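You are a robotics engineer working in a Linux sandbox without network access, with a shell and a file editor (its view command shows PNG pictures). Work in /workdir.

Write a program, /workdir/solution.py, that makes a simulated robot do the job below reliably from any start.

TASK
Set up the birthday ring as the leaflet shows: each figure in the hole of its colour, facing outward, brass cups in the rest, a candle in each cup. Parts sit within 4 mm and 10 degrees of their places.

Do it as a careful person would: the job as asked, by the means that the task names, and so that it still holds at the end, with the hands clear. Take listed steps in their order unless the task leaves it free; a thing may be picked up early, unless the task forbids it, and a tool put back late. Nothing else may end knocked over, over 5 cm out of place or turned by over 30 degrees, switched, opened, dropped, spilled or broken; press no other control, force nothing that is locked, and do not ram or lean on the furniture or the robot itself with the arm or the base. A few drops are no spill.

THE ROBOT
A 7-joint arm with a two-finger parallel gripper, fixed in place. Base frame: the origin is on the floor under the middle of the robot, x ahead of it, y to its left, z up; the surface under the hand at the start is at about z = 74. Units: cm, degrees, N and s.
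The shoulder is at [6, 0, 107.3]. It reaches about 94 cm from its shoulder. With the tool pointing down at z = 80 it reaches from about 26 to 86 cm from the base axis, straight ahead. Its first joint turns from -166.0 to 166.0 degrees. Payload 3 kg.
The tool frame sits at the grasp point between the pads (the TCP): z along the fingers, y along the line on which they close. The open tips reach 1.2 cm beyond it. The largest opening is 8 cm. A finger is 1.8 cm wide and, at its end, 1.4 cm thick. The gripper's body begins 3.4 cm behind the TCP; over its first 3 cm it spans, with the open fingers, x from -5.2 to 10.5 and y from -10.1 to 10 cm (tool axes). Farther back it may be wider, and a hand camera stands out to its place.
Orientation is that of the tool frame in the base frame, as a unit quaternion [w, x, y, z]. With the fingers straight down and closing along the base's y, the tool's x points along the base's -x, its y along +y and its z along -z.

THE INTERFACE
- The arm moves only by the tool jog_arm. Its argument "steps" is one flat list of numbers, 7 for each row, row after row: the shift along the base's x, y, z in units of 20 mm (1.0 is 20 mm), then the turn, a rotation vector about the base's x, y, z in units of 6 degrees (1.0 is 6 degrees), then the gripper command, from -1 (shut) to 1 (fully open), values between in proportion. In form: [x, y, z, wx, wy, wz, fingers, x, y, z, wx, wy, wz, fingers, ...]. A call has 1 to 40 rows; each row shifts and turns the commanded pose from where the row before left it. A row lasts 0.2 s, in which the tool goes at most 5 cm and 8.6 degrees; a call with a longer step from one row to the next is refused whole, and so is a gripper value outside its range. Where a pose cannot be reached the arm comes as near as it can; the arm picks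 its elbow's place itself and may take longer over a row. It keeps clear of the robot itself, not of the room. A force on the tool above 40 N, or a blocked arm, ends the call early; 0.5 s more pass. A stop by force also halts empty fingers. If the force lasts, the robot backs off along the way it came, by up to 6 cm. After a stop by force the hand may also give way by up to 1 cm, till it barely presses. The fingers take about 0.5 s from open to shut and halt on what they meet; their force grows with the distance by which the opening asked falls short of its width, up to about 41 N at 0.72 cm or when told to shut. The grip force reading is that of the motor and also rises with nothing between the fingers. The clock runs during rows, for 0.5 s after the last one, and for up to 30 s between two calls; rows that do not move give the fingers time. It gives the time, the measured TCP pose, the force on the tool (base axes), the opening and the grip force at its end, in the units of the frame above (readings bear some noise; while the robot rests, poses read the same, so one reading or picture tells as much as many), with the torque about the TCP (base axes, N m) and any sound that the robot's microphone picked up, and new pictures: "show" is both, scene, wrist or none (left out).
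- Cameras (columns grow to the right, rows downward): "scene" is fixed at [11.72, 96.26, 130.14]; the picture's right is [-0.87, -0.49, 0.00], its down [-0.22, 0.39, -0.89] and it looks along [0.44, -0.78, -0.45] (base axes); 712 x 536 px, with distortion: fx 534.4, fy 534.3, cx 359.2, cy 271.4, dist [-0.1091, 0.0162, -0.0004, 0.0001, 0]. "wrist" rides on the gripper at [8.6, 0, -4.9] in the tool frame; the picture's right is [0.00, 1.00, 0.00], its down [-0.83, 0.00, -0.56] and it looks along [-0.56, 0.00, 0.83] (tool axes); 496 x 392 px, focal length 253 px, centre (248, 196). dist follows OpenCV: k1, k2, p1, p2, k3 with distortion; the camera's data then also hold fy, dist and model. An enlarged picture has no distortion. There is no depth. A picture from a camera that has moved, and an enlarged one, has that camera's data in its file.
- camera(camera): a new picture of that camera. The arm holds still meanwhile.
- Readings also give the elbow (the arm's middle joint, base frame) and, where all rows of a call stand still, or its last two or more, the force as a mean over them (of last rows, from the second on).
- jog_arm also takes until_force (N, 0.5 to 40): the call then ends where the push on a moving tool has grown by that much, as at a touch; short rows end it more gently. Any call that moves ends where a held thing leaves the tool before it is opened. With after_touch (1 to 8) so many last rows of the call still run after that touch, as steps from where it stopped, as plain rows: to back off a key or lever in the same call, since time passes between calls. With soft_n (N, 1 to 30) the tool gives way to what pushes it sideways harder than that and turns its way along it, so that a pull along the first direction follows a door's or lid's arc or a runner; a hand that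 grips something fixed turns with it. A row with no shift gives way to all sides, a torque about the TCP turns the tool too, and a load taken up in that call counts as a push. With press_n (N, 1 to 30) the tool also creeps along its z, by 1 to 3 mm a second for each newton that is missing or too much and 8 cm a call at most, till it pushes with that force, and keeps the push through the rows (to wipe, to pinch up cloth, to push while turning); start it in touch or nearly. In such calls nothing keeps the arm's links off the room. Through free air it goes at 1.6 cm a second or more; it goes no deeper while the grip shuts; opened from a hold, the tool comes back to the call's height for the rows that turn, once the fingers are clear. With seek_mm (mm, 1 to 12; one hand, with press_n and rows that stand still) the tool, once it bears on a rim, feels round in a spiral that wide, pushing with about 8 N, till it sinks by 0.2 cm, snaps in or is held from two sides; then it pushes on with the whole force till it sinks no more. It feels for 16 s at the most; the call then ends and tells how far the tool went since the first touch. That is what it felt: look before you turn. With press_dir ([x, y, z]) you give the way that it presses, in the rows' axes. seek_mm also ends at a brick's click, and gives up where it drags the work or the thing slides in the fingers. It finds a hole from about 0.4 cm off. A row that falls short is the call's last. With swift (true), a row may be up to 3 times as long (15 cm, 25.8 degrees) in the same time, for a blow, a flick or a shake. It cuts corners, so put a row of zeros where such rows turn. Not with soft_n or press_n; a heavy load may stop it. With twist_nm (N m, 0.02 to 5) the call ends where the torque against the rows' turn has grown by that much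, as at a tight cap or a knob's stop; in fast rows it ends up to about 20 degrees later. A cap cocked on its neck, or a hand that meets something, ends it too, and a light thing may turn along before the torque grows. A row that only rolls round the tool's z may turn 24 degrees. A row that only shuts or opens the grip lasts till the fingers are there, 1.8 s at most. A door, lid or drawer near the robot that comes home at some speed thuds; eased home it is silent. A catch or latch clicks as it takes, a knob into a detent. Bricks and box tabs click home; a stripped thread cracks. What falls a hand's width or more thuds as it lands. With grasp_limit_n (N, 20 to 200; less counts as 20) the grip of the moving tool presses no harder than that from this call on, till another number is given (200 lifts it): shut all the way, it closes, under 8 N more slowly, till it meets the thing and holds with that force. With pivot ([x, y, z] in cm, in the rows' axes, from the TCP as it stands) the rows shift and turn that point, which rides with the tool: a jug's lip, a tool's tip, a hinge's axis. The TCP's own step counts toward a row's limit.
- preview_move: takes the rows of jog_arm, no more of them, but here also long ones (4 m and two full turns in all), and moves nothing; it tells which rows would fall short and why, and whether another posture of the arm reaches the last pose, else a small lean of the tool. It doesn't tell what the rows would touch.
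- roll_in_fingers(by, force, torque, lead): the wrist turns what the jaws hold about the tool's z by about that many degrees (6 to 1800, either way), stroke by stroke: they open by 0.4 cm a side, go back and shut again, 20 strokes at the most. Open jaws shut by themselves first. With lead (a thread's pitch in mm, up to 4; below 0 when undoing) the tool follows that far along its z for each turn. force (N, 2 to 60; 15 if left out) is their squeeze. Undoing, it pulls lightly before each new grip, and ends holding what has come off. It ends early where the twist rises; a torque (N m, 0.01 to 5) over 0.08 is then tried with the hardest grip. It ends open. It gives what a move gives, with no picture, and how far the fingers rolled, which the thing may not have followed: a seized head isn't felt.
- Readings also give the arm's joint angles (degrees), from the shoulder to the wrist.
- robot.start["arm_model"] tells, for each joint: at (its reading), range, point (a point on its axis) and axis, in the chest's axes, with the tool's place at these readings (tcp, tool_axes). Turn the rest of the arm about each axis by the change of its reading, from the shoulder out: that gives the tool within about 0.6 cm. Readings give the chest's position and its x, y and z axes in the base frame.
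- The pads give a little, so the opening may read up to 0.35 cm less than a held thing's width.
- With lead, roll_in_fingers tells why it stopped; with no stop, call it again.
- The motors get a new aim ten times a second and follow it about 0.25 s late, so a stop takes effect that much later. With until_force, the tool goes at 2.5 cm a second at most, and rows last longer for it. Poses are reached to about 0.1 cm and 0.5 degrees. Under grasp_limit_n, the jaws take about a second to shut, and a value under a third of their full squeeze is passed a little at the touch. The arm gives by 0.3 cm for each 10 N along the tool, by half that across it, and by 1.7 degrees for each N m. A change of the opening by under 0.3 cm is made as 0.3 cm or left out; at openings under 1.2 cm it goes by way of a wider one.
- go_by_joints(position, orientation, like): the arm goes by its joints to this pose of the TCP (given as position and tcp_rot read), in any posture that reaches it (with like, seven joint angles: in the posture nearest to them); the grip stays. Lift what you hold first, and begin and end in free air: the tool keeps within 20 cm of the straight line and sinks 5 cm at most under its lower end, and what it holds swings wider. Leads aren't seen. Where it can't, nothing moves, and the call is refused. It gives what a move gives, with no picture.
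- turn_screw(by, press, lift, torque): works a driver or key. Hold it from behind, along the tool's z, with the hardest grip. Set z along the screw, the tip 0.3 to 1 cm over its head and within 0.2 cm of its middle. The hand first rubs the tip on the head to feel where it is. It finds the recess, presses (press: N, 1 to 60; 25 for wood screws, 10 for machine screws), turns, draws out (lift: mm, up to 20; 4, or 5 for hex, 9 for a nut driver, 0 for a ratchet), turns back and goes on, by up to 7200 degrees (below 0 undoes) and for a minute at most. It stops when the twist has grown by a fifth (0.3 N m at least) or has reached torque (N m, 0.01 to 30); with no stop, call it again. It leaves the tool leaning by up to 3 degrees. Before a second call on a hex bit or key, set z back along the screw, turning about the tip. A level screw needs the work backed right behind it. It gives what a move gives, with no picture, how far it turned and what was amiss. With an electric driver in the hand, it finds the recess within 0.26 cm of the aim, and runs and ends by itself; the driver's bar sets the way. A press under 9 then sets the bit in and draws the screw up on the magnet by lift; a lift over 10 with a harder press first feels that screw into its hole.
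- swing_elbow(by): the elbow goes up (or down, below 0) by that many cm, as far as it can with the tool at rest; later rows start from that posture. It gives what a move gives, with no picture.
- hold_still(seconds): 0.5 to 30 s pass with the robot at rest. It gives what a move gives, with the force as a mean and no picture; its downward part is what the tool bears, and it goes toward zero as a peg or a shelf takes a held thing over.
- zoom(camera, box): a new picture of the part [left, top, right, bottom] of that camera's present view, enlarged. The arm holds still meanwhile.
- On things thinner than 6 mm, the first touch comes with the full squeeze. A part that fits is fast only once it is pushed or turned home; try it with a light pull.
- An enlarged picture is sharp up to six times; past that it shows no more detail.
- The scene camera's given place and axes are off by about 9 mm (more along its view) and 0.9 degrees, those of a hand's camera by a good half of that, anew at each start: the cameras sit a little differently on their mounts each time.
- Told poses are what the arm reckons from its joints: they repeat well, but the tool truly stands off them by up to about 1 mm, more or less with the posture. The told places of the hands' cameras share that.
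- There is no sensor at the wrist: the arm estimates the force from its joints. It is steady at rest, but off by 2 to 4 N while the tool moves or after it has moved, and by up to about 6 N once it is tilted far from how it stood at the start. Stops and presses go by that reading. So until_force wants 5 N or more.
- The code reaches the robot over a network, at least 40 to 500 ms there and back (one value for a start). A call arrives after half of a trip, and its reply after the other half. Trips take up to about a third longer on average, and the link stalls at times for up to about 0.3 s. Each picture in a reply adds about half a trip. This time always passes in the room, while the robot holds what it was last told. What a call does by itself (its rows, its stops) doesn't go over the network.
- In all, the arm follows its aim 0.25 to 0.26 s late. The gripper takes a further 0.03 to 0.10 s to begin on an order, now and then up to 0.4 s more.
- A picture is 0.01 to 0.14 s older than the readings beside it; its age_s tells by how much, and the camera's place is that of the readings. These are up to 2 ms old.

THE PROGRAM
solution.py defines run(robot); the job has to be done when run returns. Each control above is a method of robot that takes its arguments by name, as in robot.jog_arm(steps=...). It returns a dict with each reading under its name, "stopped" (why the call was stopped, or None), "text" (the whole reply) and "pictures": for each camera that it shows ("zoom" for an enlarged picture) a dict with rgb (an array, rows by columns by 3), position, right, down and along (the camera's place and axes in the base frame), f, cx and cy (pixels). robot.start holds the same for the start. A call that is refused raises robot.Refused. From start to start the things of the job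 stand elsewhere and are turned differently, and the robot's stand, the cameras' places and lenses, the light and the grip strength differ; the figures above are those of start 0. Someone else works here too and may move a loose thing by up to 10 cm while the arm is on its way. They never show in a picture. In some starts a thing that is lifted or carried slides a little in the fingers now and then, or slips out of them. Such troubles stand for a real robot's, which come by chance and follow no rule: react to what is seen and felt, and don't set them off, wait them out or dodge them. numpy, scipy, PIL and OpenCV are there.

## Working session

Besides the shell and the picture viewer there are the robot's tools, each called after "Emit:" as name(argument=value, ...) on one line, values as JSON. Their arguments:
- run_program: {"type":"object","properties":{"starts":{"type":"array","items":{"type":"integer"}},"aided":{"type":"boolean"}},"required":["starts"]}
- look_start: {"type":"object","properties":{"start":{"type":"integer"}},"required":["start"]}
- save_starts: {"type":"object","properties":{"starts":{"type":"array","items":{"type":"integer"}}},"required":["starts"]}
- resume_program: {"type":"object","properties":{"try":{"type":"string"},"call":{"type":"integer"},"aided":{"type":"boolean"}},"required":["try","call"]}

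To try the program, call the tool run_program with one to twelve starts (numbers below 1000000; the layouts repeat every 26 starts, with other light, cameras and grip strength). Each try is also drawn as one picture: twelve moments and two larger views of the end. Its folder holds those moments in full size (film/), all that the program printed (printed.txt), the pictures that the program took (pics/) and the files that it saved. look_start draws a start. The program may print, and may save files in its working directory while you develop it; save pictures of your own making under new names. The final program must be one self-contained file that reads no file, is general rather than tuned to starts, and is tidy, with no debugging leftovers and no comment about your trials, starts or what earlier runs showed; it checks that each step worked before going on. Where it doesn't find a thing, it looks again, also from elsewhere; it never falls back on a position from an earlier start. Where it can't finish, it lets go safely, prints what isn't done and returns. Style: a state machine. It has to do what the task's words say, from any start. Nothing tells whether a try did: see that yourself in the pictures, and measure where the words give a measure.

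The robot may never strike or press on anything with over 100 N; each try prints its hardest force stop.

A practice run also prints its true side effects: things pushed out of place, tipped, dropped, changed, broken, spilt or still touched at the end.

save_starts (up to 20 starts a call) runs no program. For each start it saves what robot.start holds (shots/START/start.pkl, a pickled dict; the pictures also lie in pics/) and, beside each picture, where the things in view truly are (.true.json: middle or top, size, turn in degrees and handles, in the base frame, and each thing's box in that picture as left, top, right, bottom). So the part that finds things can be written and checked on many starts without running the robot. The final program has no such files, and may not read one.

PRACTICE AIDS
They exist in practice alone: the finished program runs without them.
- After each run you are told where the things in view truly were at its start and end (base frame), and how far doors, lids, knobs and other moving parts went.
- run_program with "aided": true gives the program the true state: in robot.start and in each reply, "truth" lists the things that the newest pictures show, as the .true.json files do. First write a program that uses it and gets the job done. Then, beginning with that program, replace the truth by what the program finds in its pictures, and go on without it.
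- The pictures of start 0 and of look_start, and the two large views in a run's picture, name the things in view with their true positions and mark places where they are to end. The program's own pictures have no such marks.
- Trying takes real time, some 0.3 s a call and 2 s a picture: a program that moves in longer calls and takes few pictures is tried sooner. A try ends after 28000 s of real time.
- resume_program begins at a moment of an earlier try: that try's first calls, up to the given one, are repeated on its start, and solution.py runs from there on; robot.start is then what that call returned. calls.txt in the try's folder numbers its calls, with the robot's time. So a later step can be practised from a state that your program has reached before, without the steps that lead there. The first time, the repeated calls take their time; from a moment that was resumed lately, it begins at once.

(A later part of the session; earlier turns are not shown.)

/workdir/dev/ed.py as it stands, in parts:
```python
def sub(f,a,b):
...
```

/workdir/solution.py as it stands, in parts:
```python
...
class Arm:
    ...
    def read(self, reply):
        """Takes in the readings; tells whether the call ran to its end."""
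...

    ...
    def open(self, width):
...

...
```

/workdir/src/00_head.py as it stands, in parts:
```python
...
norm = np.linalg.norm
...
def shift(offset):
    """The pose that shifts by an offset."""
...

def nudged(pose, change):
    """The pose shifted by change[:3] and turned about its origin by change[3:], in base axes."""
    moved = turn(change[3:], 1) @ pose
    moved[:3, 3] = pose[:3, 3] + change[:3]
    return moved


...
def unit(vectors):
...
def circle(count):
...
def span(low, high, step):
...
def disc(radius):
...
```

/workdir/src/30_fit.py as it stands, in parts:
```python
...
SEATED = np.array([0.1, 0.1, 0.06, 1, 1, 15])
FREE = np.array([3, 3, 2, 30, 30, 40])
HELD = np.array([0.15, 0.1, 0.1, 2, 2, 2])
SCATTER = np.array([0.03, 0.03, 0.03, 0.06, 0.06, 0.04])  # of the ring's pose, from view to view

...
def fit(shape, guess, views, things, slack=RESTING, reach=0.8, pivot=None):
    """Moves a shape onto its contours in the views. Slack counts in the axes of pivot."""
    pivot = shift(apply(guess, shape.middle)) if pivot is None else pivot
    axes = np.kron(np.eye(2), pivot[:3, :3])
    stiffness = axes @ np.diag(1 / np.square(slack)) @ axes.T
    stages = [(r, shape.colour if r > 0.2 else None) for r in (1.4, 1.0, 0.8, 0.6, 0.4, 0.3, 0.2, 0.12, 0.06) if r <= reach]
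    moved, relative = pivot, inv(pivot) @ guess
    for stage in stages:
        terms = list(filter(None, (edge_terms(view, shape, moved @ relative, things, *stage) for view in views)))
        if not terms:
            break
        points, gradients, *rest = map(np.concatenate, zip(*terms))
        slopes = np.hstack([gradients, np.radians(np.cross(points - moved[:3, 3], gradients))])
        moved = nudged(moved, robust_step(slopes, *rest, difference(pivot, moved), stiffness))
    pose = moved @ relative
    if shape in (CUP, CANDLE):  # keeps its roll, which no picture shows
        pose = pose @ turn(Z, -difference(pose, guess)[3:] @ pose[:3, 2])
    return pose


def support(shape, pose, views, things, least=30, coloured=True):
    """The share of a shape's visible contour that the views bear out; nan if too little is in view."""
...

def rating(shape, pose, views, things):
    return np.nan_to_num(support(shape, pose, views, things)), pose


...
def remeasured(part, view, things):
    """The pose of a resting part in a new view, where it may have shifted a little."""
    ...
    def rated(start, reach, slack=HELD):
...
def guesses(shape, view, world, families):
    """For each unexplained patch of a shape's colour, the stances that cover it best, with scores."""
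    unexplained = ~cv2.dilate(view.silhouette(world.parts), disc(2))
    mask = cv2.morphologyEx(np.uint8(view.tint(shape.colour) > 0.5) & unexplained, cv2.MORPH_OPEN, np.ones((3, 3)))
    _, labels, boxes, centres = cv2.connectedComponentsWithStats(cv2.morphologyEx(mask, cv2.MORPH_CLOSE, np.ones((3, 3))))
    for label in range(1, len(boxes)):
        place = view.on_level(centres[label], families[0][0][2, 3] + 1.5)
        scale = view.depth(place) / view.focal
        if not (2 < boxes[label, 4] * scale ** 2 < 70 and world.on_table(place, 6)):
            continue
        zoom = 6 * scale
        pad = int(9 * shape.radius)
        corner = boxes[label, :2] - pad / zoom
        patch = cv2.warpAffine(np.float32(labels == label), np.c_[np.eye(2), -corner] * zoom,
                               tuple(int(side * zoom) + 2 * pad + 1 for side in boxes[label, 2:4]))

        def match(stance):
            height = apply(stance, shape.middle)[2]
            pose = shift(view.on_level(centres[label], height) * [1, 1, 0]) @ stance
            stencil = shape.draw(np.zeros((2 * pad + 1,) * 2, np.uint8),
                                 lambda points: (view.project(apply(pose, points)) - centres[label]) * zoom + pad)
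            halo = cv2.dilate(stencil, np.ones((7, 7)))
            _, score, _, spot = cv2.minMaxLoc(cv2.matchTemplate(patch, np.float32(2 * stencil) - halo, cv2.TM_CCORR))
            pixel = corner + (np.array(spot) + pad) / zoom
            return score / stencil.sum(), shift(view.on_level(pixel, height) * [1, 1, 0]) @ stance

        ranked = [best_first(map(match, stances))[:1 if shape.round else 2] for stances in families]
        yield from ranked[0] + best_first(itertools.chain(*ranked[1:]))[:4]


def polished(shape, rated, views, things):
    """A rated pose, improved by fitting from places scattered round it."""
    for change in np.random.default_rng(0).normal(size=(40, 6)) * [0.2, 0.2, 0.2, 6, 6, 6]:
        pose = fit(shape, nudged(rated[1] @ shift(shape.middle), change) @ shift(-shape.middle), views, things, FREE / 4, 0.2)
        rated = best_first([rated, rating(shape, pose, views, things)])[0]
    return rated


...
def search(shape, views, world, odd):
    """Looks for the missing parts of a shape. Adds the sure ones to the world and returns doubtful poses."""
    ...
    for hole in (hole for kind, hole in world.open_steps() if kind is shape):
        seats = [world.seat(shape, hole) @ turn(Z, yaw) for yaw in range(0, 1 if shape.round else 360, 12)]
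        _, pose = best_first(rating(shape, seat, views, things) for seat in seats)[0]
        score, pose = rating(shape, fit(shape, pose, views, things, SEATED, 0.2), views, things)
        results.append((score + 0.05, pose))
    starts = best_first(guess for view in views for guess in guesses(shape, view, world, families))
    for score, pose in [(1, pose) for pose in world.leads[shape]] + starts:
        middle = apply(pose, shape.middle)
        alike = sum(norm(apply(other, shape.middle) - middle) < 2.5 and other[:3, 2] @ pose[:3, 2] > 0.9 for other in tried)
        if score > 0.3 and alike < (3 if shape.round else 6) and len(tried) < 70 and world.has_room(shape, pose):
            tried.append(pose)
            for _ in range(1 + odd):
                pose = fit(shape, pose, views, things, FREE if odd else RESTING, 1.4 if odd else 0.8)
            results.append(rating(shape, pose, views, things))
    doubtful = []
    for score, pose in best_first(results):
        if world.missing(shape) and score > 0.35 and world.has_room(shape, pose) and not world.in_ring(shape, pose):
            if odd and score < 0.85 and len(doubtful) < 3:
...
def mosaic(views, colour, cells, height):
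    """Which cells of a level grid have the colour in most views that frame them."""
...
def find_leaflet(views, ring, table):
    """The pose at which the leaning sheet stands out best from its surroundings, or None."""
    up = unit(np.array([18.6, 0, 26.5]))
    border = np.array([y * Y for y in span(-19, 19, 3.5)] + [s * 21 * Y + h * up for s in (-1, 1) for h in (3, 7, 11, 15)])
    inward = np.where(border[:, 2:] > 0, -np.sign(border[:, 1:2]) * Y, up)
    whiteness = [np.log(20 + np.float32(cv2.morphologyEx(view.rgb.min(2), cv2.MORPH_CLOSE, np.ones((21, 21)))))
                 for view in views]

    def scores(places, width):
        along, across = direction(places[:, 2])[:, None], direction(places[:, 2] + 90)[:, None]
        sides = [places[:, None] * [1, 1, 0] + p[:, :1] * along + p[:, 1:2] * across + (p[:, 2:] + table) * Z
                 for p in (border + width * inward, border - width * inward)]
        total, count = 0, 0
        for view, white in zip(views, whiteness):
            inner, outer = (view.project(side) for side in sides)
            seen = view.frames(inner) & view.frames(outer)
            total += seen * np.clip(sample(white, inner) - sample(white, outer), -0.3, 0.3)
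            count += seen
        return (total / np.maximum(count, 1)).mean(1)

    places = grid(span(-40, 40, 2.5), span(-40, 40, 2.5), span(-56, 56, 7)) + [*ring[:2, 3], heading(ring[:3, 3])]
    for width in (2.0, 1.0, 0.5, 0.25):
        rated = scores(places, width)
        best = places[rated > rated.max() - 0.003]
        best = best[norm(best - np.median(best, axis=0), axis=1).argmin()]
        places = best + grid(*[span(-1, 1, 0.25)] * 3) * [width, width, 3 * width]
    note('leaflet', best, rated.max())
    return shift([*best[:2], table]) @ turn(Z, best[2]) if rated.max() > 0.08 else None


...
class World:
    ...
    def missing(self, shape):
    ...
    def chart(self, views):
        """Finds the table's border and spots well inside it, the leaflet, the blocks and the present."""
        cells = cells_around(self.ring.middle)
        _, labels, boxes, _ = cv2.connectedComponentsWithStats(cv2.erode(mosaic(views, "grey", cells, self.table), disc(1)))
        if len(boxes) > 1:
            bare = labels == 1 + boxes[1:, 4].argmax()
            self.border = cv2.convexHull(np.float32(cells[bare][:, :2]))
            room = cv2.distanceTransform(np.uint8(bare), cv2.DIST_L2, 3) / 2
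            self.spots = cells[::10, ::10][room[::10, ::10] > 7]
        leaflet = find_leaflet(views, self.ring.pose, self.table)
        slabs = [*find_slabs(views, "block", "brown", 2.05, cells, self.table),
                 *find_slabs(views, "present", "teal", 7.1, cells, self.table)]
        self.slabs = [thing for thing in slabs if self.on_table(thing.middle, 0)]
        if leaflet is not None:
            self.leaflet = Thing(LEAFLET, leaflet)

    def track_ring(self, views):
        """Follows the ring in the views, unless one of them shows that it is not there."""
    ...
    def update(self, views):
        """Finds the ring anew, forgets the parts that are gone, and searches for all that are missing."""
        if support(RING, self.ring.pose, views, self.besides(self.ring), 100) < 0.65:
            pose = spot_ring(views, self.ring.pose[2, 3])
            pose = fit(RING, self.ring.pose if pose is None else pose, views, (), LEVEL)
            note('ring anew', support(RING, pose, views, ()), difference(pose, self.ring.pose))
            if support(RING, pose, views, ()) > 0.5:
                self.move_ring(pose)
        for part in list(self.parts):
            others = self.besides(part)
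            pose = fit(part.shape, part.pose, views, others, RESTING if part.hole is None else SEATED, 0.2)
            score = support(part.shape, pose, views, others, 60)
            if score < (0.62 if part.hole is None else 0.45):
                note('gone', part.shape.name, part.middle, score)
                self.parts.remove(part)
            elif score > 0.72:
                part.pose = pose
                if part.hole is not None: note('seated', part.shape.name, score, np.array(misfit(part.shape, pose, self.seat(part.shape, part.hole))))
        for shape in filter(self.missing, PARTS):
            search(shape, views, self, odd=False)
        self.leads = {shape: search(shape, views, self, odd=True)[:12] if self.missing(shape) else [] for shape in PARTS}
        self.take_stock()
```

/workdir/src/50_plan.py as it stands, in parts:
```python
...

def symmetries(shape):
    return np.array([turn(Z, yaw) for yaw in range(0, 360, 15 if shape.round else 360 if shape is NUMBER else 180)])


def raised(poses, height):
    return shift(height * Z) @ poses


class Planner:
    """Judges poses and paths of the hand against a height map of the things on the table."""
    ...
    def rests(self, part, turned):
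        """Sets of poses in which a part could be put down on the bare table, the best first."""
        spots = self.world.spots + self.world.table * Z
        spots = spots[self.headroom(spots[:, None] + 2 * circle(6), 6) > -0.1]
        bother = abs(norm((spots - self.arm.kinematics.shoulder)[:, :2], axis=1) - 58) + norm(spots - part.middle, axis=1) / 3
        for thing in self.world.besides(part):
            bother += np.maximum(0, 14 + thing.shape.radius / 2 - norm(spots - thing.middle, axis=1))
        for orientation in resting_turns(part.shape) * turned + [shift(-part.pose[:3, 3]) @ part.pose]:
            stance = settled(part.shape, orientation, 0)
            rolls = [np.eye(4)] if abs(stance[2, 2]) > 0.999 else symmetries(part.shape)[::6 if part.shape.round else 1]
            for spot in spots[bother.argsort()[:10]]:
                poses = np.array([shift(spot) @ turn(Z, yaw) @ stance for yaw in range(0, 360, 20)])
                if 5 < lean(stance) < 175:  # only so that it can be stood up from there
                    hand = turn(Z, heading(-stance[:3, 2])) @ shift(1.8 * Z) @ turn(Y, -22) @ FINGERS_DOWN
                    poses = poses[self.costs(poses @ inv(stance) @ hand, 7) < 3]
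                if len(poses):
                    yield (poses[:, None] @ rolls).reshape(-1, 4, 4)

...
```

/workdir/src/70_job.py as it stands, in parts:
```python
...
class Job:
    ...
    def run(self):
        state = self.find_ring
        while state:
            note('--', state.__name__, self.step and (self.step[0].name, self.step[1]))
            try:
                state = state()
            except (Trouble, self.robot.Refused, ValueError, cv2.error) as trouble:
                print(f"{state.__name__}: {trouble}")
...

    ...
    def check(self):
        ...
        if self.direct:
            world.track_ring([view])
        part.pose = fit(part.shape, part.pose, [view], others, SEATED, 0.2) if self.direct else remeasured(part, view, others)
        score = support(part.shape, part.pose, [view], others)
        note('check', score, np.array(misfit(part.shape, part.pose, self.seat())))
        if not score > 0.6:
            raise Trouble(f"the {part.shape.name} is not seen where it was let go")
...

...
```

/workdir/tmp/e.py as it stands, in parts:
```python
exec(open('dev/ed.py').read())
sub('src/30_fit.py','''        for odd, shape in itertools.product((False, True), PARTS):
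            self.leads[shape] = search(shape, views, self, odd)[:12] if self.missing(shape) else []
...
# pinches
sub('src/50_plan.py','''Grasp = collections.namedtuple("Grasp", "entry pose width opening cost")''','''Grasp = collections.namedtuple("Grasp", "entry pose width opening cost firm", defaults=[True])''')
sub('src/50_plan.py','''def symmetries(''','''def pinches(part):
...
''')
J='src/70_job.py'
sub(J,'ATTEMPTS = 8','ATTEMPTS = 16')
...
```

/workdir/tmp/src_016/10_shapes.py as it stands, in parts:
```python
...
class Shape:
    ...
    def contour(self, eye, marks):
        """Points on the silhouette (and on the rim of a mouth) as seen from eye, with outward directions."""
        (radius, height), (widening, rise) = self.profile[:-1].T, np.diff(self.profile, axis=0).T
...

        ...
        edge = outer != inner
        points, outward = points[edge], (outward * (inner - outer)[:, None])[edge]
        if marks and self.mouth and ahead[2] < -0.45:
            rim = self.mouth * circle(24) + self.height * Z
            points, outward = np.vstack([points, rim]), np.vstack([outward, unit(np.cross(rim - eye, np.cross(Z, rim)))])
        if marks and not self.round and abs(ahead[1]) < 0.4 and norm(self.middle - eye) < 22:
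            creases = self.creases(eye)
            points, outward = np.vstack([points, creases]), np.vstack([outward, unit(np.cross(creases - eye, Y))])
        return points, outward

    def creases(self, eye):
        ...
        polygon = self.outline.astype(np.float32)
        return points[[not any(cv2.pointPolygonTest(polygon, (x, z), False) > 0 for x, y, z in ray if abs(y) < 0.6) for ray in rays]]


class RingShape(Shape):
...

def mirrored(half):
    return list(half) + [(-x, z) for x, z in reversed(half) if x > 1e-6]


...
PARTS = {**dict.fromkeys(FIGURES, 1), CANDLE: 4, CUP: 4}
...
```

```bash
cd /workdir && python3 - <<'P'
exec(open('dev/ed.py').read())
f='src/10_shapes.py'
sub(f,'''        points, outward = points[edge], (outward * (inner - outer)[:, None])[edge]
        if marks and self.mouth and ahead[2] < -0.45:
            rim = self.mouth * circle(24) + self.height * Z
            points, outward = np.vstack([points, rim]), np.vstack([outward, unit(np.cross(rim - eye, np.cross(Z, rim)))])
        if marks and not self.round and abs(ahead[1]) < 0.4 and norm(self.middle - eye) < 22:
            creases = self.creases(eye)
            points, outward = np.vstack([points, creases]), np.vstack([outward, unit(np.cross(creases - eye, Y))])
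        return points, outward
''','''        points, outward = points[edge], (outward * (inner - outer)[:, None])[edge]
        if marks and self.mouth and ahead[2] < -0.45:
            more, tangents = self.mouth * circle(24) + self.height * Z, np.cross(Z, circle(24))
        elif marks and not self.round and abs(ahead[1]) < 0.4 and norm(self.middle - eye) < 22:
            more, tangents = self.creases(eye), Y
        else:
            return points, outward
        return np.vstack([points, more]), np.vstack([outward, unit(np.cross(more - eye, tangents))])
''')
sub(f,'''"""Points on the silhouette (and on the rim of a mouth) as seen from eye, with outward directions."""''',
 '''"""Points on the silhouette as seen from eye, with outward directions; marks adds a mouth or creases."""''')
sub(f,'''        return points[[not any(cv2.pointPolygonTest(polygon, (x, z), False) > 0 for x, y, z in ray if abs(y) < 0.6) for ray in rays]]
''','''        return points[[not any(cv2.pointPolygonTest(polygon, (x, z), False) > 0 for x, y, z in ray if abs(y) < 0.6)
                       for ray in rays]]
''')
sub(f,'''def mirrored(half):
''','''def mirrored(half):
    """A whole outline from its right half."""
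''')
f='src/30_fit.py'
sub(f,'''    stages = [(r, shape.colour if r > 0.2 else None) for r in (1.4, 1.0, 0.8, 0.6, 0.4, 0.3, 0.2, 0.12, 0.06) if r <= reach]
''','''    stages = [(width, shape.colour if width > 0.2 else None) for width in REACHES if width <= reach]
''')
sub(f,'''SCATTER = ''','''REACHES = (1.4, 1.0, 0.8, 0.6, 0.4, 0.3, 0.2, 0.12, 0.06)  # how far a fit looks for edges, stage by stage
SCATTER = ''')
sub(f,'''    _, labels, boxes, centres = cv2.connectedComponentsWithStats(cv2.morphologyEx(mask, cv2.MORPH_CLOSE, np.ones((3, 3))))
''','''    mask = cv2.morphologyEx(mask, cv2.MORPH_CLOSE, np.ones((3, 3)))
    _, labels, boxes, centres = cv2.connectedComponentsWithStats(mask)
''')
sub(f,'''        pose = fit(shape, nudged(rated[1] @ shift(shape.middle), change) @ shift(-shape.middle), views, things, FREE / 4, 0.2)
''','''        start = nudged(rated[1] @ shift(shape.middle), change) @ shift(-shape.middle)
        pose = fit(shape, start, views, things, FREE / 4, 0.2)
''')
sub(f,'''< 2.5 and other[:3, 2] @ pose[:3, 2] > 0.9 for other in tried)''','''< 2.5 and other[:3, 2] @ pose[:3, 2] > 0.9
                    for other in tried)''')
sub(f,'''span(-19, 19, 3.5)] + [s * 21 * Y + h * up for s in (-1, 1) for h in (3, 7, 11, 15)])''','''span(-19, 19, 3.5)]
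                      + [y * Y + height * up for y in (-21, 21) for height in (3, 7, 11, 15)])''')
sub(f,'''        _, labels, boxes, _ = cv2.connectedComponentsWithStats(cv2.erode(mosaic(views, "grey", cells, self.table), disc(1)))
''','''        grey = cv2.erode(mosaic(views, "grey", cells, self.table), disc(1))
        _, labels, boxes, _ = cv2.connectedComponentsWithStats(grey)
''')
sub(f,'''        self.leads = {shape: search(shape, views, self, odd=True)[:12] if self.missing(shape) else [] for shape in PARTS}
''','''        for shape in PARTS:
            self.leads[shape] = search(shape, views, self, odd=True)[:12] if self.missing(shape) else []
''')
sub(f,'''def rating(shape, pose, views, things):
''','''def rating(shape, pose, views, things):
    """A pose together with its support."""
''')
f='src/50_plan.py'
sub(f,'''        bother = abs(norm((spots - self.arm.kinematics.shoulder)[:, :2], axis=1) - 58) + norm(spots - part.middle, axis=1) / 3
''','''        reach = norm((spots - self.arm.kinematics.shoulder)[:, :2], axis=1)
        bother = abs(reach - 58) + norm(spots - part.middle, axis=1) / 3
''')
sub(f,'''def symmetries(shape):
''','''def symmetries(shape):
    """The turns that leave a part looking the same."""
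''')
sub(f,'''def raised(poses, height):
    return shift(height * Z) @ poses


''','')
sub('src/00_head.py','''def nudged(''','''def raised(poses, height):
    return shift(height * Z) @ poses


def nudged(''')
f='src/70_job.py'
sub(f,'''            world.track_ring([view])
        part.pose = fit(part.shape, part.pose, [view], others, SEATED, 0.2) if self.direct else remeasured(part, view, others)
''','''            world.track_ring([view])
            part.pose = fit(part.shape, part.pose, [view], others, SEATED, 0.2)
        else:
            part.pose = remeasured(part, view, others)
''')
sub(f,'ValueError, cv2.error) as trouble:','ValueError, cv2.error) as trouble:  # the last two: a failed fit')
for name,doc in dict(find_ring='Looks from place to place till the ring is in sight.',
    calibrate="Measures the ring, and with it the camera's mount and colour cast, from six sides.",
    look_around='Looks from three sides at the place where things may have changed.',
    grip='Sinks to the part, shuts the fingers, checks their opening and lifts it.',
    insert='Lowers the part into its hole, and draws it out again unless it goes all the way down.',
    put_down='Lowers the part on to the table.',
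    release='Opens the fingers a little and lifts them clear.').items():
    sub(f,f'    def {name}(self):\n',f'    def {name}(self):\n        """{doc}"""\n')
P
dev/build.sh final; awk 'length>120{print FILENAME": "FNR": "length": "$0}' solution.py; python3 - <<'P'
import ast,collections,re
src=open('/workdir/solution.py').read(); t=ast.parse(src)
loads=collections.Counter(n.id for n in ast.walk(t) if isinstance(n,ast.Name) and isinstance(n.ctx,ast.Load))+collections.Counter(n.attr for n in ast.walk(t) if isinstance(n,ast.Attribute) and isinstance(n.ctx,ast.Load))
for n in ast.walk(t):
    if isinstance(n,(ast.FunctionDef,ast.ClassDef)) and not loads[n.name]: print('unused def',n.name)
    if isinstance(n,ast.Attribute) and isinstance(n.ctx,ast.Store) and not loads[n.attr]: print('unused attr',n.attr)
    if isinstance(n,ast.Name) and isinstance(n.ctx,ast.Store) and not loads[n.id] and n.id!='_': print('unused',n.id)
    if isinstance(n,ast.FunctionDef):
        l={m.id for m in ast.walk(n) if isinstance(m,ast.Name) and isinstance(m.ctx,ast.Load)}
        s={m.id for m in ast.walk(n) if isinstance(m,ast.Name) and isinstance(m.ctx,ast.Store)}|{a.arg for a in n.args.args}
        if s-l-{'_','self'}: print(n.name,s-l-{'_','self'})
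print(re.findall(r'truth|open\(["\']|pickle|note|trial|\n\n\n\n',src))
P
```

```text
1695 lines
contour {'marks'}
[]
```

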